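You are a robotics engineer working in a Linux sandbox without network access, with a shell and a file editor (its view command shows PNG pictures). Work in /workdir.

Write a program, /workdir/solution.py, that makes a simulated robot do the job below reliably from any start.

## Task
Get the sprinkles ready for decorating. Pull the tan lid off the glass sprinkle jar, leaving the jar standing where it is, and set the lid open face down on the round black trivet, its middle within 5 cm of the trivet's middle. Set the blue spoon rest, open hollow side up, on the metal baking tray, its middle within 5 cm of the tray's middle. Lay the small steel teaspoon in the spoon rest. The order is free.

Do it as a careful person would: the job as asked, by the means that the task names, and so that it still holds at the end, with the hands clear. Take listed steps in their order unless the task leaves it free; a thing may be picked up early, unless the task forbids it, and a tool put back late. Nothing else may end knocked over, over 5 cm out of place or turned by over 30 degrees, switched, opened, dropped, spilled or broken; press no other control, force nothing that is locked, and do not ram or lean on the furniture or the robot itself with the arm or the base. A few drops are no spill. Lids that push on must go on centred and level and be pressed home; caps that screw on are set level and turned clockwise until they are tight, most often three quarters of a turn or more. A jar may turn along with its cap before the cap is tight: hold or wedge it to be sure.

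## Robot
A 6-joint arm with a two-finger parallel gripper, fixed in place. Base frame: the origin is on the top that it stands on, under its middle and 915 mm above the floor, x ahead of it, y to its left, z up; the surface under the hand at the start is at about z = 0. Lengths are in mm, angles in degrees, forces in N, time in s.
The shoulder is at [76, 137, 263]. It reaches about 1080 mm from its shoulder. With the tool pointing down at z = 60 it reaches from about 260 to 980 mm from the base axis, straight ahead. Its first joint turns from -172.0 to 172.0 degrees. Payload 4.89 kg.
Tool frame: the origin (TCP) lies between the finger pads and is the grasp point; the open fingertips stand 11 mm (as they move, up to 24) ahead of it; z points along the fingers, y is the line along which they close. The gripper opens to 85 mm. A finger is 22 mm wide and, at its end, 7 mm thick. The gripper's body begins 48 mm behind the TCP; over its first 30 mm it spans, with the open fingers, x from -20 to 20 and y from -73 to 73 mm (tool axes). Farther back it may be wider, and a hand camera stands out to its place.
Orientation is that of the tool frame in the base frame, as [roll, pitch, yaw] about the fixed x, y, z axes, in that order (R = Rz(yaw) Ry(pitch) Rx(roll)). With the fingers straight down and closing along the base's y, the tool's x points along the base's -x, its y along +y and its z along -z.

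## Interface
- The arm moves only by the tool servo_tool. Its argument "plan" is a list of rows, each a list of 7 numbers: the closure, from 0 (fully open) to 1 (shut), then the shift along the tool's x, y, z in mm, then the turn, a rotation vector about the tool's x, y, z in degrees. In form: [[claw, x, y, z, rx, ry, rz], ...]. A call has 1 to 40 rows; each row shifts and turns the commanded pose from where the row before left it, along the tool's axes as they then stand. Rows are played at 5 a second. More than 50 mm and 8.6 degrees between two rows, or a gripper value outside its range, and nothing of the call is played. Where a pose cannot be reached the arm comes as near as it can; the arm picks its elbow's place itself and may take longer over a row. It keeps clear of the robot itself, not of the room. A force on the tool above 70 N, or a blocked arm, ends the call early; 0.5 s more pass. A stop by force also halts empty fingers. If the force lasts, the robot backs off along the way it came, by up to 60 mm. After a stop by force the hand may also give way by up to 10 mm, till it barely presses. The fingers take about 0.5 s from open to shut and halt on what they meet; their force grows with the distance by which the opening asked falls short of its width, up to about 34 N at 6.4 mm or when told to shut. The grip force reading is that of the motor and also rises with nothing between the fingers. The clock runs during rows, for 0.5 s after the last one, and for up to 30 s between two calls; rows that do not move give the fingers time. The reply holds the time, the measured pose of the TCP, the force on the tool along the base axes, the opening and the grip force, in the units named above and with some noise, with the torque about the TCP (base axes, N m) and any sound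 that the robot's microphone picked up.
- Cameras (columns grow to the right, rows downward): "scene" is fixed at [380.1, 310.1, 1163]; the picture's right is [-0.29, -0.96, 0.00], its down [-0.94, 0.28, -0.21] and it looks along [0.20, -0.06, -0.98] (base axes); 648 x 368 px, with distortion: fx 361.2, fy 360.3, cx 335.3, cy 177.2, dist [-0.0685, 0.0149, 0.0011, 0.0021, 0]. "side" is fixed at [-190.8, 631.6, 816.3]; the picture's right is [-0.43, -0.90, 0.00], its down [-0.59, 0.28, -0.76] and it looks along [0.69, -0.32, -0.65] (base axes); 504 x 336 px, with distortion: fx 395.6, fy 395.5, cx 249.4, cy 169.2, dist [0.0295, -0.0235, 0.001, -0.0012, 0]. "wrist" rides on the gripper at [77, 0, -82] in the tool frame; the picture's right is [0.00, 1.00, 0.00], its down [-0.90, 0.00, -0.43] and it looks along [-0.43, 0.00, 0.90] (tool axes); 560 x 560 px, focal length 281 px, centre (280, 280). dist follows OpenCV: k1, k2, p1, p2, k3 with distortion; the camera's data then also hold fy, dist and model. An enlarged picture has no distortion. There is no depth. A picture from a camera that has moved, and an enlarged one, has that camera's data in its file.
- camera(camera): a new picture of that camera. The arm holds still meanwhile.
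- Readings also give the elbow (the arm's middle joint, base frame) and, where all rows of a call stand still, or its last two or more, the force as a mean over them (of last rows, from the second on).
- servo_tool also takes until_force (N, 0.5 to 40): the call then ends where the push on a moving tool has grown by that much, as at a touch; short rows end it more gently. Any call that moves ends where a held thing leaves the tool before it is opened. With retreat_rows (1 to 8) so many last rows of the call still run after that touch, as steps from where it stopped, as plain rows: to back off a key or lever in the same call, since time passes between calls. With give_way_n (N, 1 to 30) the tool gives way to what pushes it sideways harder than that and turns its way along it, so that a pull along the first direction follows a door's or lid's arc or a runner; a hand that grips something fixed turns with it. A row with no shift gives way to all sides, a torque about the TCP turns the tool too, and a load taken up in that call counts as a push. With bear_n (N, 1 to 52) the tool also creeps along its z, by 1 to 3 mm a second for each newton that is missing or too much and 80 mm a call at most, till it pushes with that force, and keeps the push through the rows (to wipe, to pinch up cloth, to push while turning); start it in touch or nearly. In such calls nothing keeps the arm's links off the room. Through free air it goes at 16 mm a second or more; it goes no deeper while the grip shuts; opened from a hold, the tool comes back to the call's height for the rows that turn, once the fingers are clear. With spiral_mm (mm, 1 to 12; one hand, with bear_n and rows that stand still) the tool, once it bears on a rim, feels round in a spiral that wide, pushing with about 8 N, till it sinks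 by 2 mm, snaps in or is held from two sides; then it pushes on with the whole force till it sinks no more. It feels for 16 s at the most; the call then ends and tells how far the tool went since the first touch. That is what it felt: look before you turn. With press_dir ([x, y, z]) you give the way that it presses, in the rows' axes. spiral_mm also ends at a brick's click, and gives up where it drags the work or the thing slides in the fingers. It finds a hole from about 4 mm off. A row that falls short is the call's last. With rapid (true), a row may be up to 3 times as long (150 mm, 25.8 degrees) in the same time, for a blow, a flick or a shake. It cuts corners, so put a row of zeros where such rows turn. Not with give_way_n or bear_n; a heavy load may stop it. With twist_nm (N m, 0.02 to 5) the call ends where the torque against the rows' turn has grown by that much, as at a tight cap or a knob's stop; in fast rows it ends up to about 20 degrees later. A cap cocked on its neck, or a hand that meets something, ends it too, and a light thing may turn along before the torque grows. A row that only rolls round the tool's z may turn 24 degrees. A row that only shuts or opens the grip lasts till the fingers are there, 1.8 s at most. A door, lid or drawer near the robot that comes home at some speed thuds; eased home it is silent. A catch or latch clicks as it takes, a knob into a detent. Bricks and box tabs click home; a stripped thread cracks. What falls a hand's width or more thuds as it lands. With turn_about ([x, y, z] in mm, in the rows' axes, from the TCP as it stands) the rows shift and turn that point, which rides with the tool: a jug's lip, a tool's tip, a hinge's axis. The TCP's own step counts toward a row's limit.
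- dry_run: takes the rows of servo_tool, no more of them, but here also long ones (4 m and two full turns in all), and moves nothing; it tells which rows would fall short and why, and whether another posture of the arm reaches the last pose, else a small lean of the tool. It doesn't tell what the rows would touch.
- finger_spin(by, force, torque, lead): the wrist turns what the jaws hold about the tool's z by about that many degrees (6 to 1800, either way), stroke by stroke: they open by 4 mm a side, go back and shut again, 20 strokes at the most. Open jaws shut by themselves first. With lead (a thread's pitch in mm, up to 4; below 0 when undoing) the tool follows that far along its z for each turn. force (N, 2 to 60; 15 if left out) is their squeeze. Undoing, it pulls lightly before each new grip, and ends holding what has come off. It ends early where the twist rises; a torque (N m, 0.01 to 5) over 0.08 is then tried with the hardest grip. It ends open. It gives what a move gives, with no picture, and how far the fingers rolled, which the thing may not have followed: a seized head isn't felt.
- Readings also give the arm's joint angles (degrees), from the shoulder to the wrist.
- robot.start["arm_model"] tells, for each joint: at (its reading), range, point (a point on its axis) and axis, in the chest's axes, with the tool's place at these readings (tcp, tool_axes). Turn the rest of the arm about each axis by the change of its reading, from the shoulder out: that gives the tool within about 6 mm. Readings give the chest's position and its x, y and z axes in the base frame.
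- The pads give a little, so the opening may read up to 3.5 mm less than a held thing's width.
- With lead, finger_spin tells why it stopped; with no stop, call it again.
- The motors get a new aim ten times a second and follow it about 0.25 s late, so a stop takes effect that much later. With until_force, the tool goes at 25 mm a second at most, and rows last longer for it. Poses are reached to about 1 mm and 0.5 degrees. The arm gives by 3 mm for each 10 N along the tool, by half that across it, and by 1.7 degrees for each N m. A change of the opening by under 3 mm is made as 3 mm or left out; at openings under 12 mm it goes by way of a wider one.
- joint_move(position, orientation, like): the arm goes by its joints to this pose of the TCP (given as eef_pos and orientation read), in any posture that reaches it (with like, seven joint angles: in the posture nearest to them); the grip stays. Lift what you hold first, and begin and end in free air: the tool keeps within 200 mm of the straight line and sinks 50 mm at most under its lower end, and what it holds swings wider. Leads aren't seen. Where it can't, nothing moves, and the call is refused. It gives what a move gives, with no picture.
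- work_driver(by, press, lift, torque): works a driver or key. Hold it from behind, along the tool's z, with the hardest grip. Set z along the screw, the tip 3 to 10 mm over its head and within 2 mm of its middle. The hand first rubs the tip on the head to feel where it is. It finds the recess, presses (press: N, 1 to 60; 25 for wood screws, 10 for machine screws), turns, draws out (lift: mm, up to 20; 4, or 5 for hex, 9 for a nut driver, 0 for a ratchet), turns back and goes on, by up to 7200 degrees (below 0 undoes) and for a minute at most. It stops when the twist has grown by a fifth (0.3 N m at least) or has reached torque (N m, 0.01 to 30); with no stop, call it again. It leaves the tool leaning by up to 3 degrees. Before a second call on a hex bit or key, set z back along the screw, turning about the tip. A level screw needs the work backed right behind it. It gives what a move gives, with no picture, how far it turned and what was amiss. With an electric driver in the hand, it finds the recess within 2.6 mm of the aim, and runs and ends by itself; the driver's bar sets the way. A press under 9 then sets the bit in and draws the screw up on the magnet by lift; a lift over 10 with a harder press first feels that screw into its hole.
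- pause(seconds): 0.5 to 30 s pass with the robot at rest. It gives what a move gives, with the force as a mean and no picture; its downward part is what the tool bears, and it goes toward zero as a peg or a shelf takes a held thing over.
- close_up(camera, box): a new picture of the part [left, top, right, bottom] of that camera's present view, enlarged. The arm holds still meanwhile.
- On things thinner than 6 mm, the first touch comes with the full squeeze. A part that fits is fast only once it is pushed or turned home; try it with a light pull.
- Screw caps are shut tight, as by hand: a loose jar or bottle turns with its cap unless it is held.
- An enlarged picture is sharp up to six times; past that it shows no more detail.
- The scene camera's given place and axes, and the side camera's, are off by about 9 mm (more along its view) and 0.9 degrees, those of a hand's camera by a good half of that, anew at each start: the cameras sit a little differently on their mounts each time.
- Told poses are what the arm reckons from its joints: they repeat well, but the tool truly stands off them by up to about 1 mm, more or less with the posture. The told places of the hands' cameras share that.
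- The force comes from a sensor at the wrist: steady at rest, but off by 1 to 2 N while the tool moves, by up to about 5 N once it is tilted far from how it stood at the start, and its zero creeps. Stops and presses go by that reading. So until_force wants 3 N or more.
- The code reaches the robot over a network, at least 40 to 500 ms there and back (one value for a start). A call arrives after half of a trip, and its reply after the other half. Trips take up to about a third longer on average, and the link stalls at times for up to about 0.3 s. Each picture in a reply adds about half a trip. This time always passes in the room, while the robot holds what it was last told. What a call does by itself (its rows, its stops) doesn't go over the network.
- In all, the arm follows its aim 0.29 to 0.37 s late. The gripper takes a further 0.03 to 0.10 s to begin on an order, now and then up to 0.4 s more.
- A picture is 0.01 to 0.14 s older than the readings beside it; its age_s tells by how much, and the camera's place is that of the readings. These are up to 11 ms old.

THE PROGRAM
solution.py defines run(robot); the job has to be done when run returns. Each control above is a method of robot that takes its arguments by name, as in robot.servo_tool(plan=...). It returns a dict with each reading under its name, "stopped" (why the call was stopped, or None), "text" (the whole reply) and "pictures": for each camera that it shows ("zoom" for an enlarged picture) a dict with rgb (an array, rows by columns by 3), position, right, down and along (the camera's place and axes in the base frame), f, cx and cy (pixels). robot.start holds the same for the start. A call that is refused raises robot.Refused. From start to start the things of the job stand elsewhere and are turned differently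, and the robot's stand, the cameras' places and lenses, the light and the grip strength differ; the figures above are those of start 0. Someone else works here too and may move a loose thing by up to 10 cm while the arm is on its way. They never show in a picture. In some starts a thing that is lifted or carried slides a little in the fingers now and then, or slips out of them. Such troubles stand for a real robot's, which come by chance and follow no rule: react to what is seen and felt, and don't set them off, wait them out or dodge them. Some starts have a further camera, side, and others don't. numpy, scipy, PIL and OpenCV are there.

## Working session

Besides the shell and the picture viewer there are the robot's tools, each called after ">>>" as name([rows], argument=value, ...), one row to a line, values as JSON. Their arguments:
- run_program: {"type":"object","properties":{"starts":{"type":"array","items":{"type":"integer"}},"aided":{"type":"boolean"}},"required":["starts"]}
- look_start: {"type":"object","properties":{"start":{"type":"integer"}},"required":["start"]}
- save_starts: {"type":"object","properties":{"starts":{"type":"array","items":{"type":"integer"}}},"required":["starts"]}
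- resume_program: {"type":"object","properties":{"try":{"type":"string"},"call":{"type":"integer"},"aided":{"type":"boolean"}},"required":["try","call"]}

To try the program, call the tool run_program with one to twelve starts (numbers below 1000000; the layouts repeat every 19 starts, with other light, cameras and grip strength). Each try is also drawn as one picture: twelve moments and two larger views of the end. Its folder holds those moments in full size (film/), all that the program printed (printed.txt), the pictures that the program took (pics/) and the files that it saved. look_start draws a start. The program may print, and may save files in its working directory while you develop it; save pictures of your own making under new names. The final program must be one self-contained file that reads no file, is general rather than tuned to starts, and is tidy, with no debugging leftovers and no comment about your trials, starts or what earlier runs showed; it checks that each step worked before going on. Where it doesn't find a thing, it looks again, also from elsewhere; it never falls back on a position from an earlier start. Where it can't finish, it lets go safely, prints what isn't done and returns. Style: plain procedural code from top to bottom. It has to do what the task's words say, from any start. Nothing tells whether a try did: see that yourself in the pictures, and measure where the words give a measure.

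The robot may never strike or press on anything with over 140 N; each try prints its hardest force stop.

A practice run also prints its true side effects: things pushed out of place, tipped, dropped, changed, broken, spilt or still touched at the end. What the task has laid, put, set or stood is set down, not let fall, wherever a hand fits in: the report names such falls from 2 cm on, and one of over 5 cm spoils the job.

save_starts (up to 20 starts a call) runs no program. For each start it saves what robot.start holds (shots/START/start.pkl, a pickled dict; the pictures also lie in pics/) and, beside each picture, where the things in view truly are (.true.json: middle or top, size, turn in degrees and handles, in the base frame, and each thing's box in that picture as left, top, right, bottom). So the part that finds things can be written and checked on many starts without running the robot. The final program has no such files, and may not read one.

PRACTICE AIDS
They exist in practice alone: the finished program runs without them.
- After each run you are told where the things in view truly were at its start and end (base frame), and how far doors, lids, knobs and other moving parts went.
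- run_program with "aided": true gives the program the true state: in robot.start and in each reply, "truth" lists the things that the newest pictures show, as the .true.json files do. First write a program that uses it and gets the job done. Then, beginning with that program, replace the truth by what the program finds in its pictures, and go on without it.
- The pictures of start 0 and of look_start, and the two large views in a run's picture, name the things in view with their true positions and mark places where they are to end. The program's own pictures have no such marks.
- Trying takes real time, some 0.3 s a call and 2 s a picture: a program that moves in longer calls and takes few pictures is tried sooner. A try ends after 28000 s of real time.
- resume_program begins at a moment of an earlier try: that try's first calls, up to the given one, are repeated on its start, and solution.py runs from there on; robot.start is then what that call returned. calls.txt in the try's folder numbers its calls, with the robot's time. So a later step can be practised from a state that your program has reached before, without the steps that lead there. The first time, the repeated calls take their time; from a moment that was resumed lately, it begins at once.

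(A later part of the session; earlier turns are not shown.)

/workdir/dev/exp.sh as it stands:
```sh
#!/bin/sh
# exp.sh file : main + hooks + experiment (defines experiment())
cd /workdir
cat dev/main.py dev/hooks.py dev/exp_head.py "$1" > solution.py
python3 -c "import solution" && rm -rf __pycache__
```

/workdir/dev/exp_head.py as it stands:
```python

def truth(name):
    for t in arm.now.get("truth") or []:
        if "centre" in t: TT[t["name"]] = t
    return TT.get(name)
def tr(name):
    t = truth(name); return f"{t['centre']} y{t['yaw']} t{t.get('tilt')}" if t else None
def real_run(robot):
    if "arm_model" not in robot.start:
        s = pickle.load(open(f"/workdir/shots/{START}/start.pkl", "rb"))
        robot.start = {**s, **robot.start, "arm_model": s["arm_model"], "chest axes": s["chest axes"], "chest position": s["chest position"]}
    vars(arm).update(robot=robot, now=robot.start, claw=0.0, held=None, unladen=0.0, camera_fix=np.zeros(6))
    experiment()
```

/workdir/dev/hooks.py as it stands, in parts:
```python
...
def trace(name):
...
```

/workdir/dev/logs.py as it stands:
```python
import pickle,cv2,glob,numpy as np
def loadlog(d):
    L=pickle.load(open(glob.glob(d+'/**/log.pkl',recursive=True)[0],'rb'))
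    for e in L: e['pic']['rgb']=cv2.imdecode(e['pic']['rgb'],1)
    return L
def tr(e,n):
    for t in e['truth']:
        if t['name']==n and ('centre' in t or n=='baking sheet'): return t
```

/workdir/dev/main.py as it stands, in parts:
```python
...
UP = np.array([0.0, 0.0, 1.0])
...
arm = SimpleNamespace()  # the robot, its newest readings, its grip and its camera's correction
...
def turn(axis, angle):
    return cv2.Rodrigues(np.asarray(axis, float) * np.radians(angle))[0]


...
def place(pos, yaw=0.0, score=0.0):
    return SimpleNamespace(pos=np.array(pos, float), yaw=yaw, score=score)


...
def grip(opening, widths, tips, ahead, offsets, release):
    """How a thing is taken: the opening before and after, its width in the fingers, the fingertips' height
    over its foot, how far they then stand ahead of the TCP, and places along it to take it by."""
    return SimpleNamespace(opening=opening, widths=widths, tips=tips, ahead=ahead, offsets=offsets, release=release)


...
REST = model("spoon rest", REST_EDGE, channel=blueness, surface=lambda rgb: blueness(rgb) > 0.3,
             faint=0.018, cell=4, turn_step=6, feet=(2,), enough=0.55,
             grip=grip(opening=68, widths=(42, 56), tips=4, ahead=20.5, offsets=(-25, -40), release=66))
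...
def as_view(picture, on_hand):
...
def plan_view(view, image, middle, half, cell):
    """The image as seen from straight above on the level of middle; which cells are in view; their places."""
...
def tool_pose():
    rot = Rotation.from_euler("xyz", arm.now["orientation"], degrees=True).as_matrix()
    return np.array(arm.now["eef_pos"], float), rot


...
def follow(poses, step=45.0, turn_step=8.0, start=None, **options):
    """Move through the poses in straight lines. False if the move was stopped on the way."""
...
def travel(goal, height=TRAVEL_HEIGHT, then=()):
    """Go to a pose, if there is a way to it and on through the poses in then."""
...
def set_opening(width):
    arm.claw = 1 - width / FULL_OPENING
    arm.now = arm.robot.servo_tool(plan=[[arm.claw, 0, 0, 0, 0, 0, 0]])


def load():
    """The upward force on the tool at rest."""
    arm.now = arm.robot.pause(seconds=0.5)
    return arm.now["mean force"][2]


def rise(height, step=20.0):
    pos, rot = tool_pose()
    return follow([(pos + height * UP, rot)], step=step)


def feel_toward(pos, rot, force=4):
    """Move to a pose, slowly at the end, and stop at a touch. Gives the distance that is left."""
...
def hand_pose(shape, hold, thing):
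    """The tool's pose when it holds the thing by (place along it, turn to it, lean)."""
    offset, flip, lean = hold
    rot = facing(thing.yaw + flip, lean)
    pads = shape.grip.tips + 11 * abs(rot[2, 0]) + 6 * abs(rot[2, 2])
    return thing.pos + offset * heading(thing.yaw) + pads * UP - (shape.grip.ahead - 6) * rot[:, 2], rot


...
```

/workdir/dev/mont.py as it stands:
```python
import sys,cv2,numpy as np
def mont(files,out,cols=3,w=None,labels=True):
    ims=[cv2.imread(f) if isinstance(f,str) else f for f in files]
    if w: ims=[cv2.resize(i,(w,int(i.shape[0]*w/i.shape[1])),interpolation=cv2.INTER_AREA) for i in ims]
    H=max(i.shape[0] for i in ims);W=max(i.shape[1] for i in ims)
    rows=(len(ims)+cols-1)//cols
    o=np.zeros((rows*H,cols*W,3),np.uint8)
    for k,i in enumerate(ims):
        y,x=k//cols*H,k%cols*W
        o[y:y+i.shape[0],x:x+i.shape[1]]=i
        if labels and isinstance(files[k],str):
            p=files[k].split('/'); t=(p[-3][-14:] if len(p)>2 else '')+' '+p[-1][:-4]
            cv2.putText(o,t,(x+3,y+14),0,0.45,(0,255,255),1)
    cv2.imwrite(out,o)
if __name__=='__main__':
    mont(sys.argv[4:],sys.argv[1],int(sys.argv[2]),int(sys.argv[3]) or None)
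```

>>> resume_program(try="015_start4", call=29, aided=true)

```text
start 4: the program ran to its end; ended at 71 s after 12 calls; force stops 0; side effects: sprinkle jar/cap was dropped, not set down; lid was let fall 9 cm into its place; picture: runs/016_start4/film.png
truly, at the start (base frame, mm): sprinkle jar middle [766.0, 105.0, 47.0], turned -123.0 degrees; lid middle [766.0, 105.0, 97.0], turned -123.0 degrees; trivet top [12.0, 316.0, 19.0], turned -13.0 degrees; spoon rest middle [324.0, -322.0, 14.0], turned -118.0 degrees; baking sheet top [365.0, 66.0, 4.0], turned 123.0 degrees; teaspoon middle [588.0, 427.0, 7.0], turned -39.0 degrees; baking tray middle [365.0, 66.0, 9.0], turned 123.0 degrees
truly, at the end (base frame, mm): sprinkle jar middle [766.0, 104.0, 47.0], turned -123.0 degrees; lid middle [72.0, 353.0, 31.0], turned -50.0 degrees; trivet top [12.0, 316.0, 19.0], turned -13.0 degrees; spoon rest middle [324.0, -322.0, 14.0], turned -118.0 degrees; baking sheet top [365.0, 66.0, 4.0], turned 123.0 degrees; teaspoon middle [588.0, 427.0, 7.0], turned -39.0 degrees; trivet middle [12.0, 316.0, 10.0], turned -13.0 degrees; white cup middle [-124.0, 552.0, 50.0], turned 135.0 degrees; round placemat middle [-48.0, 564.0, 1.0], its own corners [[141.0, 565.0, 1.0], [-48.0, 754.0, 1.0], [-238.0, 564.0, 1.0], [-48.0, 375.0, 1.0]], 100% lying open; plain pretzel middle [218.0, 532.0, 37.0], turned -112.0 degrees; plain pretzel middle [228.0, 545.0, 32.0], turned 88.0 degrees; plain pretzel middle [255.0, 516.0, 32.0], turned -148.0 degrees; plain pretzel middle [277.0, 493.0, 39.0], turned 151.0 degrees; pretzel bag middle [263.0, 527.0, 49.0]; plain pretzel middle [286.0, 493.0, 35.0], turned 23.0 degrees; plain pretzel middle [266.0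, 520.0, 26.0], turned -113.0 degrees
dict_keys(['stopped', 'text', 'time_s', 'eef_pos', 'orientation', 'force', 'wrist_torque', 'gripper_width', 'grasp_force', 'joint angles', 'elbow', "joints allow a turn about the tool's z of", 'chest position', 'chest axes', 'truth', 'pictures', 'arm_model'])
0 True 31
56.5 [722.7, 173.7, 146.2] [-180.0, -0.1, -174.4] 68.8 [3.4, 35.7, 0.0, 88.4, 124.0, 90.0, -2.2] [724.0, 174.0, 131.0] y-118.0 t1 None
57.9 [649.1, 262.3, 145.6] [-179.8, 0.2, -166.8] 68.8 [12.1, 31.1, 0.0, 96.5, 127.9, 90.2, -1.1] [650.0, 263.0, 130.0] y-110.0 t0 None
60.1 [564.3, 331.8, 146.0] [-179.7, 0.2, -159.5] 68.8 [20.6, 26.6, 0.0, 104.1, 130.9, 90.3, 0.2] [565.0, 332.0, 123.0] y-103.0 t0 None
61.4 [473.9, 381.1, 146.6] [-179.7, -0.1, -151.0] 68.8 [29.0, 22.3, 0.0, 110.8, 132.9, 90.3, 0.0] [475.0, 382.0, 124.0] y-95.0 t1 None
62.7 [381.8, 411.9, 145.5] [179.9, 0.3, -143.8] 68.3 [37.1, 17.9, 0.0, 117.9, 136.0, 89.9, 0.9] [383.0, 413.0, 120.0] y-88.0 t0 None
64.0 [291.1, 422.7, 145.3] [-179.7, -0.2, -135.9] 68.3 [45.3, 13.5, 0.0, 123.9, 137.2, 90.3, 1.2] [292.0, 423.0, 119.0] y-80.0 t1 None
65.3 [206.5, 416.8, 145.8] [-179.9, 0.1, -128.1] 68.3 [53.0, 8.6, 0.0, 130.4, 139.1, 90.1, 1.1] [207.0, 418.0, 120.0] y-72.0 t0 None
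66.6 [129.7, 394.3, 145.2] [-179.8, -0.3, -120.7] 68.3 [60.5, 3.5, 0.0, 136.3, 139.5, 90.2, 1.2] [130.0, 395.0, 120.0] y-65.0 t1 None
68.0 [64.4, 360.0, 146.0] [179.9, 0.4, -112.5] 17.2 [67.4, -2.6, 0.0, 142.6, 140.3, 89.9, -0.2] [72.0, 353.0, 31.0] y-50.0 t1 stopped in row 3: the held thing left the tool; the commanded pose is now the measured one
70.2 [11.8, 316.7, 145.8] [-180.0, -0.2, -104.9] 0.0 [74.0, -9.0, 0.0, 147.8, 138.6, 90.0, -1.1] [72.0, 353.0, 31.0] y-50.0 t1 None
71.1 [11.8, 316.7, 145.8] [-180.0, -0.2, -105.0] 0.0 [74.0, -9.0, 0.0, 147.8, 138.6, 90.0, -1.1] [72.0, 353.0, 31.0] y-50.0 t1 None
```

```bash
cd /workdir && cat > dev/e2.py <<'E'
START = 7
def experiment():
    set_opening(68)
    def now():
        arm.now = arm.robot.camera(camera="wrist"); t = truth("spoon rest"); return place([*t["centre"][:2], 2], t["yaw"])
    for off, lean, tips in [(-25, -20, 4), (-25, -20, 1), (-25, -10, 4), (-25, -10, 1), (-25, 0, 4), (-25, 0, 1), (-20, 0, 1), (-20, -20, 1), (-25, -30, 1), (-30, -20, 1)]:
        th = now()
        REST.grip.tips = tips
        pos, rot = hand_pose(REST, (off, 180, lean), th)
        if not travel((pos - 60 * rot[:, 2], rot), 70, then=[(pos, rot)]):
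            print(off, lean, tips, "unreachable"); continue
        left = feel_toward(pos, rot)
        set_opening(0)
        w = arm.now["gripper_width"]; a = tr("spoon rest")
        p0 = tool_pose()
        rise(40, 12); b = tr("spoon rest")
        arm.now = arm.robot.pause(seconds=4); c = tr("spoon rest")
        print(off, lean, tips, "left", round(left, 1), "w", w, arm.now["grasp_force"], p0[0][2], a, "|", b, "|", c, arm.now["mean force"], arm.now["wrist_torque"])
        feel_toward(p0[0] - 2 * UP, p0[1])
        set_opening(68); rise(60)
E
dev/exp.sh dev/e2.py; grep -n "" runs/015_start7/calls.txt | sed -n 46,56p; python3 - <<'E'
import json
for t in json.load(open('/workdir/shots/0/pics/000_scene.true.json')) if True else []:
    pass
E
ls shots/0 shots/0/pics
```

```text
46:46 74.3 s camera
47:47 75.6 s dry_run
48:48 79.2 s servo_tool
49:49 79.3 s camera
50:50 81.0 s servo_tool
51:51 81.2 s dry_run
52:52 84.4 s servo_tool
53:53 84.5 s camera
54:54 85.9 s servo_tool
55:55 90.2 s servo_tool
56:56 92.8 s servo_tool
shots/0:
pics
start.pkl

shots/0/pics:
000_scene.json
000_scene.png
000_scene.true.json
000_side.json
000_side.png
000_side.true.json
000_wrist.json
000_wrist.png
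000_wrist.true.json
```

>>> resume_program(try="015_start7", call=52, aided=true)

```text
start 7: the program crashed; ended at 86 s after 2 calls; force stops 0; side effects: none; picture: runs/017_start7/film.png
truly, at the start (base frame, mm): sprinkle jar middle [491.0, -379.0, 47.0], turned -66.0 degrees; lid middle [491.0, -379.0, 97.0], turned -66.0 degrees; trivet top [537.0, 271.0, 18.0], turned -50.0 degrees; spoon rest middle [231.0, 214.0, 14.0], turned -51.0 degrees; baking sheet top [315.0, -145.0, 4.0], turned 47.0 degrees; teaspoon middle [580.0, -410.0, 7.0], turned 45.0 degrees; trivet middle [537.0, 271.0, 9.0], turned -50.0 degrees; baking tray middle [315.0, -145.0, 9.0], turned 47.0 degrees; plain pretzel middle [776.0, 6.0, 39.0], turned 60.0 degrees; plain pretzel middle [769.0, -10.0, 31.0], turned 47.0 degrees; plain pretzel middle [776.0, -3.0, 35.0], turned -67.0 degrees; plain pretzel middle [769.0, -11.0, 18.0], turned -98.0 degrees; plain pretzel middle [767.0, -9.0, 9.0], turned 65.0 degrees; plain pretzel middle [778.0, -19.0, 23.0], turned 163.0 degrees; pretzel bag middle [810.0, 20.0, 49.0]; plain pretzel middle [799.0, 28.0, 32.0], turned 123.0 degrees
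truly, at the end (base frame, mm): sprinkle jar middle [490.0, -380.0, 47.0], turned -65.0 degrees; lid middle [538.0, 270.0, 31.0], turned 11.0 degrees; trivet top [537.0, 271.0, 18.0], turned -50.0 degrees; spoon rest middle [231.0, 214.0, 14.0], turned -51.0 degrees; baking sheet top [315.0, -145.0, 4.0], turned 47.0 degrees; teaspoon middle [580.0, -410.0, 7.0], turned 45.0 degrees; trivet middle [537.0, 271.0, 9.0], turned -50.0 degrees
Traceback (most recent call last):
  File "solution.py", line 902, in g
    try: r = f(*a, **k)
             ~^^^^^^^^^
  File "solution.py", line 506, in travel
    if can_follow(route(tool_pose(), goal, height, bulge, coarse=True) + list(then)):
                        ~~~~~~~~~^^
  File "solution.py", line 411, in tool_pose
    rot = Rotation.from_euler("xyz", arm.now["orientation"], degrees=True).as_matrix()
                                     ~~~~~~~^^^^^^^^^^^^^^^
KeyError: 'orientation'

During handling of the above exception, another exception occurred:

Traceback (most recent call last):
  File "solution.py", line 930, in run
    try: real_run(Spy(robot))
         ~~~~~~~~^^^^^^^^^^^^
  File "solution.py", line 945, in real_run
    experiment()
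    ~~~~~~~~~~^^
  File "solution.py", line 955, in experiment
    if not travel((pos - 60 * rot[:, 2], rot), 70, then=[(pos, rot)]):
           ~~~~~~^^^^^^^^^^^^^^^^^^^^^^^^^^^^^^^^^^^^^^^^^^^^^^^^^^^^
  File "solution.py", line 904, in g
    note(name, fmt(a), "RAISED", repr(e)); raise
    ~~~~^^^^^^^^^^^^^^^^^^^^^^^^^^^^^^^^^
  File "solution.py", line 888, in note
    def note(*a): TXT.append(f"{arm.now['time_s']:6.1f} " + " ".join(str(x) for x in a))
                                ~~~~~~~^^^^^^^^^^
KeyError: 'time_s'
```

```bash
cd /workdir && python3 - <<'E'
import json
d=json.load(open('shots/0/pics/000_scene.true.json'))
d=d if isinstance(d,list) else d.get('things',d)
for t in d: 
    if t['name'] in('lid','sprinkle jar','spoon rest','teaspoon'): print(t)
print([t['name'] for t in d])
E
ls runs | tr '\n' ' '
```

```text
{'name': 'sprinkle jar', 'centre': [739.0, 558.0, 47.0], 'size': [70.0, 70.0, 94.0], 'yaw': 115.0, 'tilt': 0, 'foot_top_z': [0.0, 94.0], 'box': [224, 159, 247, 183]}
{'name': 'lid', 'centre': [739.0, 558.0, 97.0], 'size': [70.0, 70.0, 25.0], 'yaw': 115.0, 'tilt': 0, 'foot_top_z': [84.0, 110.0], 'box': [215, 154, 240, 177]}
{'name': 'spoon rest', 'centre': [797.0, -76.0, 14.0], 'size': [218.0, 95.0, 28.0], 'yaw': -63.0, 'tilt': 0, 'foot_top_z': [0.0, 28.0], 'box': [387, 79, 438, 127]}
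{'name': 'teaspoon', 'centre': [630.0, 650.0, 7.0], 'size': [140.0, 29.0, 14.0], 'yaw': -180.0, 'tilt': 0, 'foot_top_z': [0.0, 14.0], 'handles': [[649.0, 650.0, 7.0]], 'box': [211, 192, 224, 233]}
['sprinkle jar', 'lid', 'trivet', 'spoon rest', 'baking sheet', 'teaspoon', 'trivet']
002_start0 003_start0 003_start1 003_start4 004_start0 004_start1 004_start4 005_start0 005_start1 006_start0 006_start1 007_start0 007_start1 007_start4 007_start7 008_start0 008_start13 009_start13 010_start20 010_start24 010_start36 011_start19 011_start21 011_start23 011_start25 011_start26 011_start28 011_start32 011_start33 011_start37 013_start20 013_start21 013_start23 013_start24 013_start25 013_start27 013_start33 013_start34 013_start36 013_start37 014_start0 014_start1 014_start5 015_start2 015_start3 015_start4 015_start6 015_start7 015_start8 016_start4 017_start7 
```

```bash
cd /workdir && sed -i 's/arm.now = arm.robot.camera(camera="wrist"); t = truth/arm.robot.camera(camera="wrist"); t = truth/' dev/e2.py && sed -i 's/    for t in arm.now.get("truth") or \[\]:/    for t in []:/' dev/exp_head.py && dev/exp.sh dev/e2.py
```

```text
(no output)
```

>>> resume_program(try="015_start7", call=52, aided=true)

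```text
start 7: the program ran to its end; ended at 242 s after 94 calls; force stops 0; side effects: none; picture: runs/018_start7/film.png
truly, at the start (base frame, mm): sprinkle jar middle [491.0, -379.0, 47.0], turned -66.0 degrees; lid middle [491.0, -379.0, 97.0], turned -66.0 degrees; trivet top [537.0, 271.0, 18.0], turned -50.0 degrees; spoon rest middle [231.0, 214.0, 14.0], turned -51.0 degrees; baking sheet top [315.0, -145.0, 4.0], turned 47.0 degrees; teaspoon middle [580.0, -410.0, 7.0], turned 45.0 degrees; trivet middle [537.0, 271.0, 9.0], turned -50.0 degrees; baking tray middle [315.0, -145.0, 9.0], turned 47.0 degrees; plain pretzel middle [776.0, 6.0, 39.0], turned 60.0 degrees; plain pretzel middle [769.0, -10.0, 31.0], turned 47.0 degrees; plain pretzel middle [776.0, -3.0, 35.0], turned -67.0 degrees; plain pretzel middle [769.0, -11.0, 18.0], turned -98.0 degrees; plain pretzel middle [767.0, -9.0, 9.0], turned 65.0 degrees; plain pretzel middle [778.0, -19.0, 23.0], turned 163.0 degrees; pretzel bag middle [810.0, 20.0, 49.0]; plain pretzel middle [799.0, 28.0, 32.0], turned 123.0 degrees
truly, at the end (base frame, mm): sprinkle jar middle [490.0, -380.0, 47.0], turned -65.0 degrees; lid middle [538.0, 270.0, 31.0], turned 11.0 degrees; trivet top [537.0, 271.0, 18.0], turned -50.0 degrees; spoon rest middle [229.0, 216.0, 14.0], turned -50.0 degrees; baking sheet top [315.0, -145.0, 4.0], turned 47.0 degrees; teaspoon middle [580.0, -410.0, 7.0], turned 45.0 degrees; trivet middle [537.0, 271.0, 9.0], turned -50.0 degrees; baking tray middle [315.0, -145.0, 9.0], turned 47.0 degrees
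-25 -20 4 left 0.8 w 49.1 22.7 28.1 [231.0, 214.0, 14.0] y-51.0 t1 | [231.0, 214.0, 55.0] y-51.0 t1 | [231.0, 214.0, 55.0] y-51.0 t1 [-0.07, 0.02, -2.1] [0.06, 0.02, -0.01]
-25 -20 1 left 0.6 w 49.1 22.5 26.0 [230.0, 215.0, 14.0] y-51.0 t0 | [231.0, 214.0, 55.0] y-51.0 t0 | [231.0, 214.0, 55.0] y-51.0 t0 [0.05, 0.59, -2.2] [-0.04, 0.06, -0.03]
-25 -10 4 left 0.7 w 49.1 22.6 27.8 [230.0, 215.0, 14.0] y-51.0 t0 | [230.0, 215.0, 54.0] y-51.0 t0 | [230.0, 215.0, 54.0] y-51.0 t0 [-0.11, 0.23, -1.91] [0.06, 0.0, 0.0]
-25 -10 1 left 0.7 w 48.8 22.7 24.2 [230.0, 215.0, 14.0] y-51.0 t0 | [229.0, 215.0, 55.0] y-51.0 t0 | [229.0, 215.0, 55.0] y-51.0 t0 [-0.07, 0.61, -2.21] [-0.02, 0.01, -0.02]
-25 0 4 unreachable
-25 0 1 unreachable
-20 0 1 unreachable
-20 -20 1 left 0.4 w 49.1 22.1 25.4 [230.0, 216.0, 14.0] y-50.0 t0 | [230.0, 216.0, 54.0] y-50.0 t0 | [230.0, 216.0, 54.0] y-50.0 t0 [-0.5, 0.59, -2.33] [-0.06, -0.02, -0.03]
-25 -30 1 left 1.0 w 49.1 22.8 25.4 [230.0, 216.0, 14.0] y-50.0 t1 | [229.0, 217.0, 48.0] y-50.0 t25 | [229.0, 217.0, 48.0] y-50.0 t25 [-0.5, 0.25, -2.3] [-0.04, -0.04, 0.0]
-30 -20 1 left 0.9 w 48.8 22.3 25.2 [230.0, 216.0, 14.0] y-50.0 t0 | [230.0, 215.0, 54.0] y-50.0 t0 | [230.0, 215.0, 54.0] y-50.0 t0 [0.03, 0.56, -2.58] [0.0, 0.03, -0.03]
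```

```bash
cd /workdir && cat > dev/e2.py <<'E'
START = 2
def experiment():
    set_opening(68)
    def now():
        arm.robot.pause(seconds=0.5); t = truth("spoon rest"); return place([*t["centre"][:2], 2], t["yaw"])
    arm.robot.camera(camera="wrist")
    rng = np.random.default_rng(0)
    res = {}
    for rep in range(4):
      for off, lean, tips in [(-25, 0, 4), (-25, 0, 1), (-21, 0, 1), (-17, 0, 1), (-32, 0, 1), (-25, 15, 1), (-21, 15, 1)]:
        th = now()
        REST.grip.tips = tips
        pos, rot = hand_pose(REST, (off + rng.uniform(-1.5, 1.5), 0, lean), place(th.pos, th.yaw + rng.uniform(-1, 1)))
        if not travel((pos - 40 * rot[:, 2], rot), 60, then=[(pos, rot)]):
            print(off, lean, tips, "unreachable"); continue
        follow([(pos, rot)], step=10)
        set_opening(0)
        w = arm.now["gripper_width"]
        p0 = tool_pose()
        rise(40, 12); b = truth("spoon rest"); t1 = b["tilt"]
        up = tool_pose()
        t2 = t3 = None
        if t1 < 10:
            follow([(up[0] + [0, 200, 0], turn(UP, 25) @ up[1])], step=45); t2 = truth("spoon rest")["tilt"]
            follow([up], step=45); t3 = truth("spoon rest")["tilt"]
        res.setdefault((off, lean, tips), []).append((w, t1, t2, t3))
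        follow([(p0[0] - 1 * UP, p0[1])], step=8)
        set_opening(68); rise(40)
    for k, v in res.items(): print(k, v)
E
dev/exp.sh dev/e2.py; grep -n "approach (spoon rest" runs/015_start2/trace.txt | cut -c1-60; awk '$2>100 && $2<112' runs/015_start2/calls.txt
```

```text
100: 105.6 approach (spoon rest, [506.4, -555.1, 2.0] y288 s
54 100.5 s camera
55 102.5 s servo_tool
56 103.0 s dry_run
57 105.6 s servo_tool
58 106.0 s camera
59 107.8 s servo_tool
```

>>> resume_program(try="015_start2", call=57, aided=true)

```text
start 2: the program ran to its end; ended at 558 s after 280 calls; force stops 0; side effects: none; picture: runs/019_start2/film.png
truly, at the start (base frame, mm): sprinkle jar middle [827.0, -89.0, 47.0], turned -167.0 degrees; lid middle [827.0, -89.0, 97.0], turned -167.0 degrees; trivet top [260.0, -86.0, 18.0], turned 128.0 degrees; spoon rest middle [507.0, -555.0, 14.0], turned -72.0 degrees; baking sheet top [640.0, -251.0, 4.0], turned 137.0 degrees; teaspoon middle [905.0, 14.0, 7.0], turned 135.0 degrees; baking tray middle [640.0, -251.0, 9.0], turned 137.0 degrees; trivet middle [260.0, -86.0, 9.0], turned 128.0 degrees
truly, at the end (base frame, mm): sprinkle jar middle [826.0, -86.0, 47.0], turned -168.0 degrees; lid middle [260.0, -86.0, 31.0], turned 140.0 degrees; trivet top [260.0, -86.0, 18.0], turned 128.0 degrees; spoon rest middle [492.0, -491.0, 14.0], turned -75.0 degrees; baking sheet top [640.0, -251.0, 4.0], turned 137.0 degrees; teaspoon middle [905.0, 14.0, 7.0], turned 135.0 degrees; baking tray middle [640.0, -251.0, 9.0], turned 137.0 degrees; trivet middle [260.0, -86.0, 9.0], turned 128.0 degrees
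(-25, 0, 4) [(48.7, 0, 4, 4), (49.2, 16, None, None), (48.7, 16, None, None), (48.7, 0, 0, 0)]
(-25, 0, 1) [(48.7, 0, 4, 7), (48.7, 16, None, None), (49.2, 16, None, None), (48.7, 1, 1, 1)]
(-21, 0, 1) [(49.2, 0, 5, 5), (49.2, 16, None, None), (49.2, 16, None, None), (49.2, 0, 4, 4)]
(-17, 0, 1) [(49.2, 16, None, None), (49.2, 16, None, None), (49.2, 16, None, None), (49.2, 0, 0, 0)]
(-32, 0, 1) [(48.7, 16, None, None), (48.7, 16, None, None), (48.7, 0, 0, 0), (48.7, 0, 0, 0)]
(-25, 15, 1) [(49.2, 16, None, None), (49.2, 16, None, None), (49.2, 0, 1, 1), (49.2, 0, 0, 0)]
(-21, 15, 1) [(49.2, 15, None, None), (49.2, 16, None, None), (49.2, 0, 0, 5), (49.2, 0, 3, 4)]
```

```bash
cd /workdir && ls runs | tail -5 && wc -l dev/main.py solution.py && python3 - <<'E'
import pickle
s=pickle.load(open('shots/4/start.pkl','rb'))
print(s['arm_model'])
E
python3 dev/mont.py pics/m1.png 4 470 $(for i in 0 1 2 3 4 5 6 7 8 9 10 11 12 13 14 15 16 17 18; do echo shots/$i/pics/000_scene.png; done)
```

```text
015_start8
016_start4
017_start7
018_start7
019_start2
  882 dev/main.py
  974 solution.py
 1856 total
{'at': [-35.13, -6.38, 0.0, 105.75, 99.31, 90.08, -35.31], 'range': [[-170.0, 170.0], [-95.0, 112.0], [0.0, 0.0], [2.0, 164.0], [-66.0, 273.0], [-170.0, 170.0], [-175.0, 175.0]], 'point': [[60.0, 0.0, 0.0], [139.4, 112.9, 0.0], [139.4, 112.9, 0.0], [25.4, 32.9, 422.4], [341.7, -189.7, 358.6], [414.8, -85.8, 358.6], [496.4, -143.4, 258.6]], 'axis': [[0.0, 0.0, 1.0], [0.5755, 0.8178, 0.0], [0.0, 0.0, 0.0], [0.5755, 0.8178, 0.0], [-0.5755, -0.8178, 0.0], [-0.8178, 0.5755, 0.0009], [-0.0015, -0.0007, -1.0]], 'slides': [False, False, False, False, False, False, False], 'tcp': [496.2, -143.5, 116.5], 'tool_axes': [[-1.0, -0.0031, 0.0015], [-0.0031, 1.0, -0.0007], [-0.0015, -0.0007, -1.0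]]}
```

View /workdir/pics/m1.png

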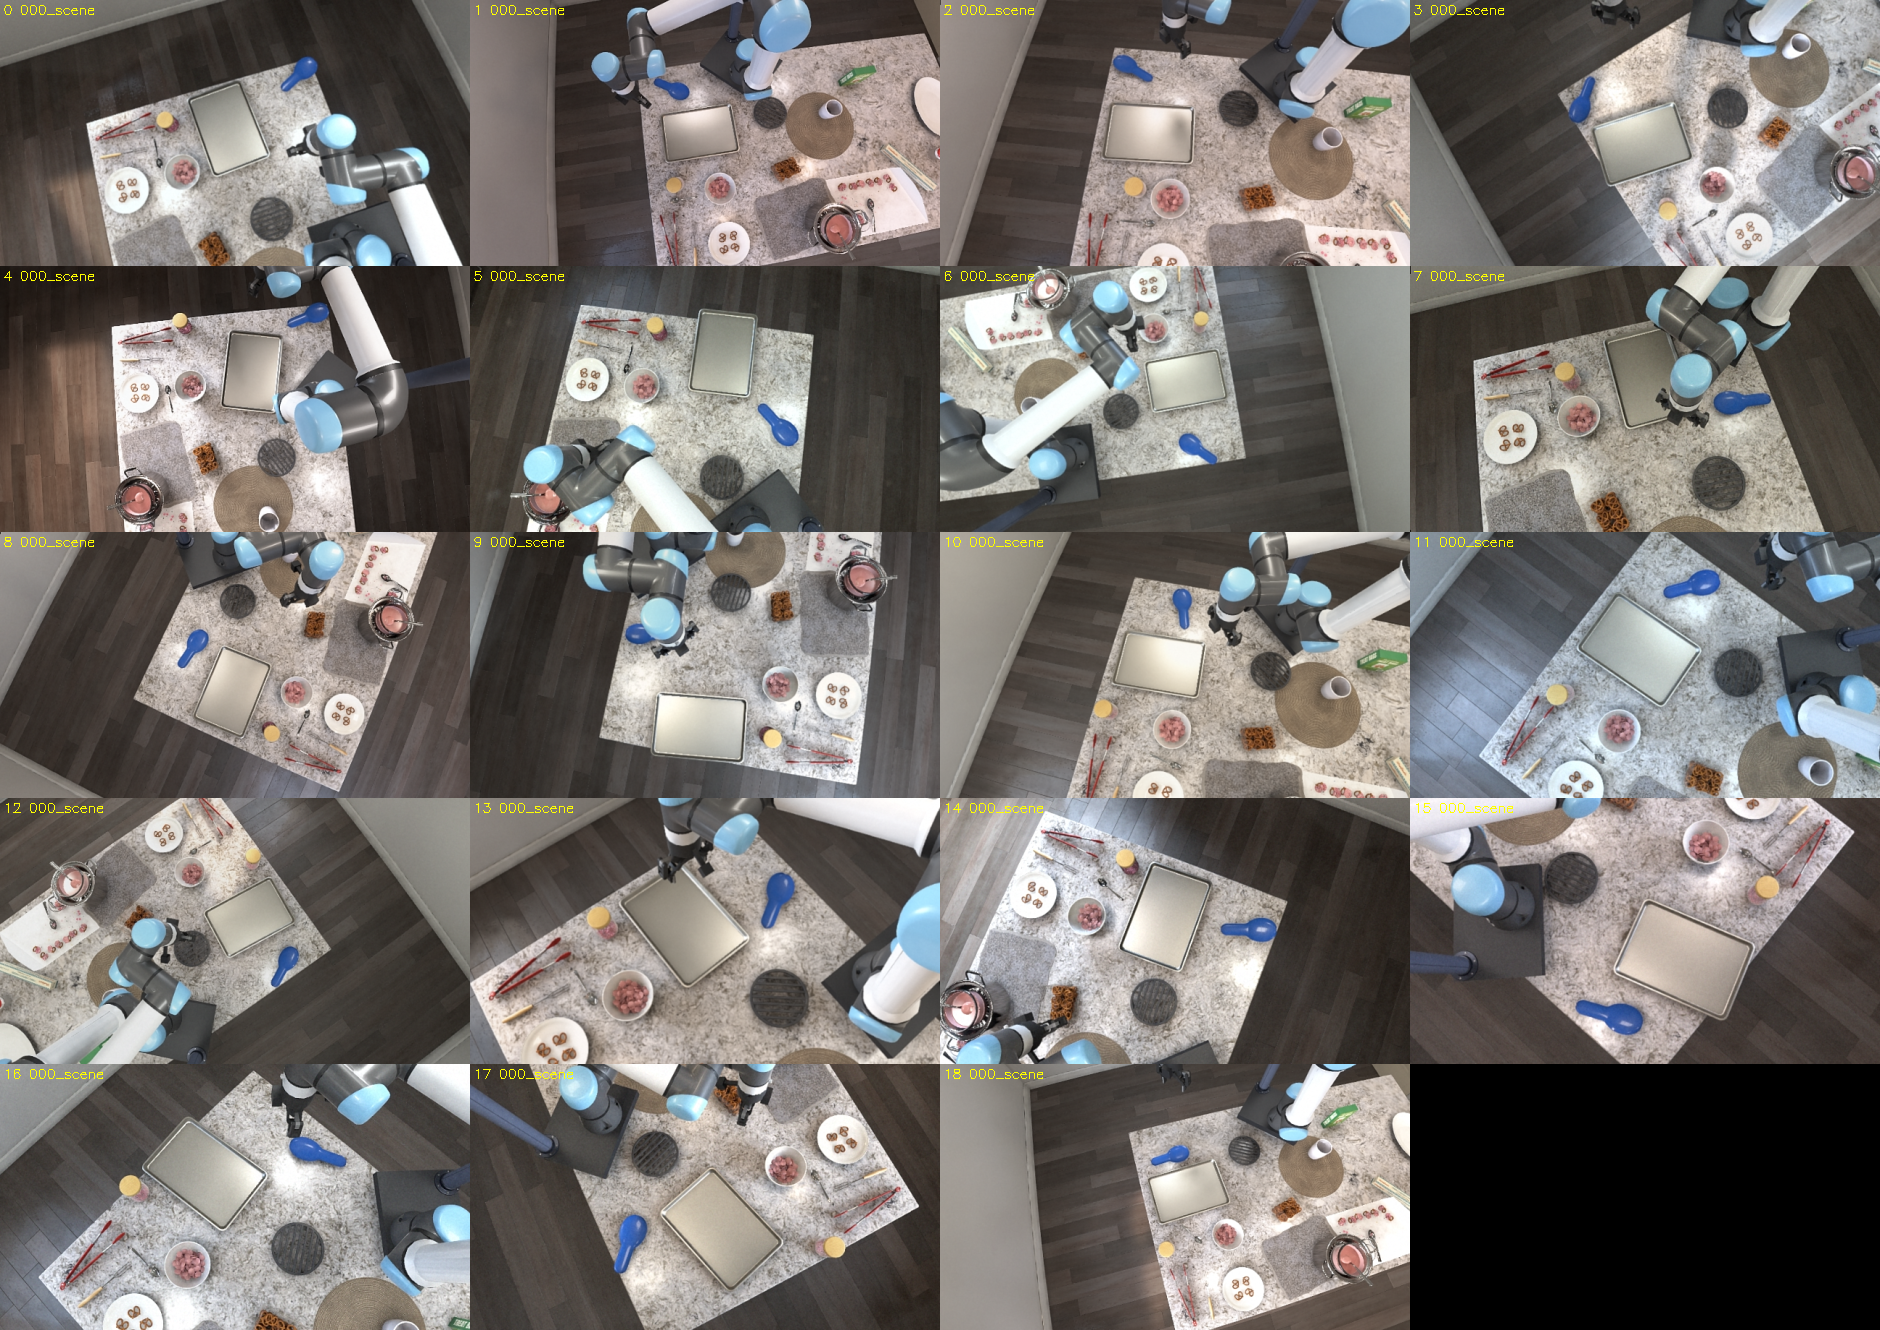

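```bash
cd /workdir && python3 - <<'E'
import json,glob,numpy as np
names=set()
for i in range(19):
    T={}
    for s in (i, i+95 if i>=5 else i+114):
        for f in glob.glob(f'shots/{s}/pics/*.true.json'):
            d=json.load(open(f)); d=d if isinstance(d,list) else d.get('things',d)
            for t in d:
                if 'centre' in t: T.setdefault(t['name'],t); names.add((t['name'],tuple(t.get('size',[]))))
    if 'wafer bowl' not in T: print(i,'nobowl',list(T)); continue
    b=np.array(T['wafer bowl']['centre'][:2]); a=np.radians(T['wafer bowl']['yaw']); R=np.array([[np.cos(a),-np.sin(a)],[np.sin(a),np.cos(a)]])
    def f(n):
        if n not in T: return '-'
        p=(np.array(T[n]['centre'][:2])-b)@R; return f"({p[0]:.0f},{p[1]:.0f}|{(T[n].get('yaw',0)-np.degrees(a)+180)%360-180:.0f})"
    print(i,*[n[:6]+f(n) for n in('sprinkle jar','teaspoon','baking sheet','trivet','spoon rest','pretzel bag')],'base',np.round((np.array([60,0])-b)@R))
print(sorted(n for n in names if 'pretzel' not in n[0] and n[0] not in ('sprinkle jar','lid','trivet','spoon rest','baking sheet','teaspoon')))
E
cat > dev/e3.py <<'E'
START = 2
def experiment():
    arm.claw = 1.0
    arm.robot.camera(camera="wrist")
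    pos, rot = tool_pose()
    follow([(np.array([640, -251, pos[2]]), rot)])
    follow([(np.array([640, -251, 4 + 42 + 27.5]), rot)]); print(tr("lid"))
    set_opening(85); print(tr("lid"), arm.now.get("heard"))
    rise(120)
E
dev/exp.sh dev/e3.py; grep -n "pull_off" -A2 runs/015_start2/trace.txt | cut -c1-120; sed -n 24,36p runs/015_start2/calls.txt
```

```text
0 sprink(-229,-8|-65) teaspo(-120,-100|0) baking- trivet(294,300|92) spoon (-287,626|117) pretze(346,42|-180) base [450. 550.]
1 nobowl ['sprinkle jar', 'lid', 'spoon rest', 'teaspoon', 'baking tray']
2 nobowl ['sprinkle jar', 'lid', 'spoon rest', 'teaspoon', 'baking tray', 'trivet', 'pretzel bag', 'plain pretzel']
3 nobowl ['sprinkle jar', 'lid', 'spoon rest', 'teaspoon', 'baking tray', 'trivet']
4 sprink(-308,-16|102) teaspo(46,-118|-174) baking- trivet- spoon (-297,598|107) pretze- base [117. 557.]
5 nobowl ['sprinkle jar', 'lid', 'spoon rest', 'teaspoon', 'pretzel bag', 'plain pretzel']
6 sprink(-234,3|-160) teaspo(-120,-100|0) baking- trivet- spoon (-129,628|-43) pretze(346,42|-180) base [450. 550.]
7 sprink(-161,-15|-111) teaspo(-120,-100|0) baking- trivet(332,412|-95) spoon (75,588|-96) pretze(347,42|-45) base [-197.  558.]
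8 nobowl ['sprinkle jar', 'lid', 'spoon rest', 'teaspoon', 'pretzel bag', 'plain pretzel']
9 nobowl ['sprinkle jar', 'lid', 'spoon rest', 'teaspoon', 'pretzel bag', 'plain pretzel']
10 nobowl ['sprinkle jar', 'lid', 'spoon rest', 'teaspoon', 'baking tray', 'trivet', 'plain pretzel']
11 nobowl ['sprinkle jar', 'lid', 'spoon rest', 'teaspoon', 'trivet']
12 nobowl ['sprinkle jar', 'lid', 'spoon rest', 'teaspoon', 'trivet', 'plain pretzel', 'pretzel bag']
13 sprink(-246,56|68) teaspo(-120,-100|0) baking- trivet- spoon (8,571|121) pretze(346,42|-180) base [400. 600.]
14 nobowl ['sprinkle jar', 'lid', 'spoon rest', 'teaspoon', 'pretzel bag', 'plain pretzel', 'trivet', 'baking tray']
15 nobowl ['sprinkle jar', 'lid', 'spoon rest', 'teaspoon', 'pretzel bag', 'plain pretzel']
16 nobowl ['sprinkle jar', 'lid', 'spoon rest', 'teaspoon', 'trivet']
17 nobowl ['sprinkle jar', 'lid', 'spoon rest', 'teaspoon', 'plain pretzel', 'pretzel bag']
18 nobowl ['sprinkle jar', 'lid', 'spoon rest', 'teaspoon', 'plain pretzel', 'pretzel bag']
[('baking tray', (390.0, 270.0, 18.0)), ('wafer bowl', (150.0, 148.0, 68.0))]
58:  65.5 pull_off ([825.9, -89.1, 85.0] y0 s0.89) -> None [0.0s]
59-  67.2   servo_tool n3 [830.6, -88.1, 148.6] [179.7, -19.7, -165.3] F[-0.6, -2.0, -1.0] M[0.26, -0.04, -0.1] w70.1 g2
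60-            T lid:[828.0, -89.0, 132.0] y-168.0 t0 sprinkle jar:[826.0, -86.0, 47.0] y-168.0 t1 spoon rest:[507.0, -5
24 49.3 s servo_tool
25 49.7 s camera
26 51.4 s pause
27 53.4 s servo_tool
28 55.3 s servo_tool
29 57.5 s servo_tool
30 59.9 s servo_tool
31 62.5 s servo_tool
32 64.0 s servo_tool
33 65.5 s pause
34 67.2 s servo_tool
35 67.7 s dry_run
36 72.1 s servo_tool
```

>>> resume_program(try="015_start2", call=34, aided=true)

```text
start 2: the program ran to its end; ended at 75 s after 5 calls; force stops 0; side effects: lid was let fall 4 cm into its place; picture: runs/020_start2/film.png
truly, at the start (base frame, mm): sprinkle jar middle [827.0, -89.0, 47.0], turned -167.0 degrees; lid middle [827.0, -89.0, 97.0], turned -167.0 degrees; trivet top [260.0, -86.0, 18.0], turned 128.0 degrees; spoon rest middle [507.0, -555.0, 14.0], turned -72.0 degrees; baking sheet top [640.0, -251.0, 4.0], turned 137.0 degrees; teaspoon middle [905.0, 14.0, 7.0], turned 135.0 degrees; baking tray middle [640.0, -251.0, 9.0], turned 137.0 degrees; trivet middle [260.0, -86.0, 9.0], turned 128.0 degrees
truly, at the end (base frame, mm): sprinkle jar middle [826.0, -86.0, 47.0], turned -168.0 degrees; lid middle [638.0, -252.0, 17.0], turned -179.0 degrees; trivet top [260.0, -86.0, 18.0], turned 128.0 degrees; spoon rest middle [507.0, -555.0, 14.0], turned -72.0 degrees; baking sheet top [640.0, -251.0, 4.0], turned 137.0 degrees; teaspoon middle [905.0, 14.0, 7.0], turned 135.0 degrees; baking tray middle [640.0, -251.0, 9.0], turned 137.0 degrees; wafer bowl middle [750.0, 28.0, 34.0], turned 135.0 degrees
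[638.0, -252.0, 56.0] y-173.0 t0
[638.0, -252.0, 17.0] y-179.0 t0 None
```

```bash
cd /workdir && for s in 0 7 6; do grep -n "search (view, teaspoon" -B1 runs/01[45]_start$s/trace.txt | head -4 | cut -c1-120; done; ls runs/015_start7/pics | wc -l; python3 - <<'E'
import sys; sys.path.insert(0,'dev')
import logs, cv2, numpy as np, re
from mont import mont
ims=[]
for d in ['014_start0','014_start1','015_start2','015_start3','015_start6','015_start8']:
    L=logs.loadlog('runs/'+d); T=open(f'runs/{d}/trace.txt').read().split('\n')
    k=None
    for i,l in enumerate(T):
        if 'search (view, wafer bowl' in l and i>10:
            k=[int(x.split()[2]) for x in T[:i] if ' PIC ' in x and 'wrist' in x][-1]; break
    rgb=L[k]['pic']['rgb']; rgb=rgb if rgb.ndim==3 else cv2.imdecode(rgb,1)
    ims.append(rgb[...,::-1].copy())
mont(ims,'pics/m1.png',3,480)
E
```

```text
151- 143.2 PIC 18 wrist
152: 143.2 search (view, teaspoon, [654.9, 319.4, 2.0], 110) -> () [1.0s]
--
155- 149.4 PIC 19 wrist
2045-1877.2 PIC 301 wrist
2046:1877.2 search (view, teaspoon, [329.0, -142.6, 2.0], 110) -> () [1.0s]
--
2049-1882.1 PIC 302 wrist
151- 150.1 PIC 18 wrist
152: 150.1 search (view, teaspoon, [627.0, 276.1, 2.0], 110) -> () [1.1s]
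--
155- 157.0 PIC 19 wrist
1338
```

View /workdir/pics/m1.png

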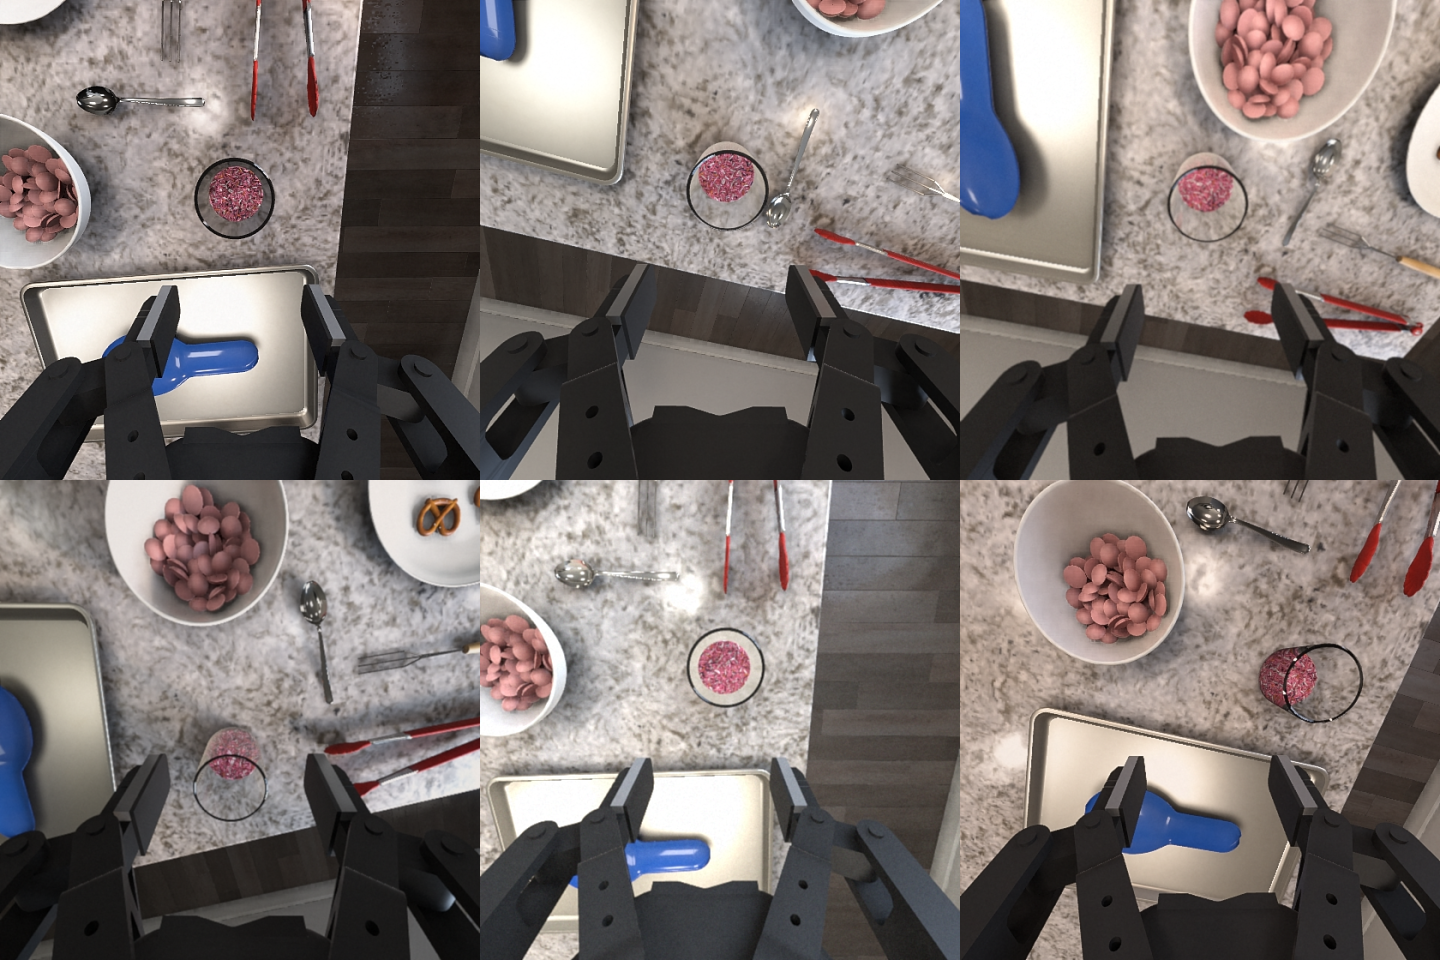

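```bash
cd /workdir && python3 - <<'E'
import sys; sys.path.insert(0,'dev')
import main as M, pickle, numpy as np, cv2, logs
from mont import mont
ims=[]
def grid(flat,half,cell):
    flat=np.clip(flat.astype(float)**0.5*16,0,255).astype(np.uint8)
    for v in range(-300,301,100):
        p=int((v+half)/cell); cv2.line(flat,(p,0),(p,999),(0,255,255) if v==0 else (0,120,0),1); cv2.line(flat,(0,p),(999,p),(0,255,255) if v==0 else (0,120,0),1)
    return flat
for s in (15,17,16):
    st=pickle.load(open(f'shots/{s}/start.pkl','rb'))
    v=M.as_view(st['pictures']['scene'],False)
    flat,_,_=M.plan_view(v,v.rgb[...,::-1].copy(),np.array([0,0,0.]),350,1.5); ims.append(grid(flat,350,1.5))
L=logs.loadlog('runs/015_start7')
for k in (10,12,11):
    e=L[k]; M.arm.camera_fix=e['fix']; M.arm.now=e['now']; M.arm.held=None
    p=dict(e['pic']); 
    if p['rgb'].ndim!=3: p['rgb']=cv2.imdecode(p['rgb'],1)
    v=M.as_view(p,True); print(v.position)
    flat,_,_=M.plan_view(v,v.rgb[...,::-1].copy(),np.array([0,0,0.]),350,1.5); ims.append(grid(flat,350,1.5))
mont(ims,'pics/m1.png',3)
E
```

```text
[ 318.09549234 -141.77192467  421.73222188]
[214.85965188 237.89191292 248.46387677]
[201.11028079 164.46132603 295.71622653]
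```

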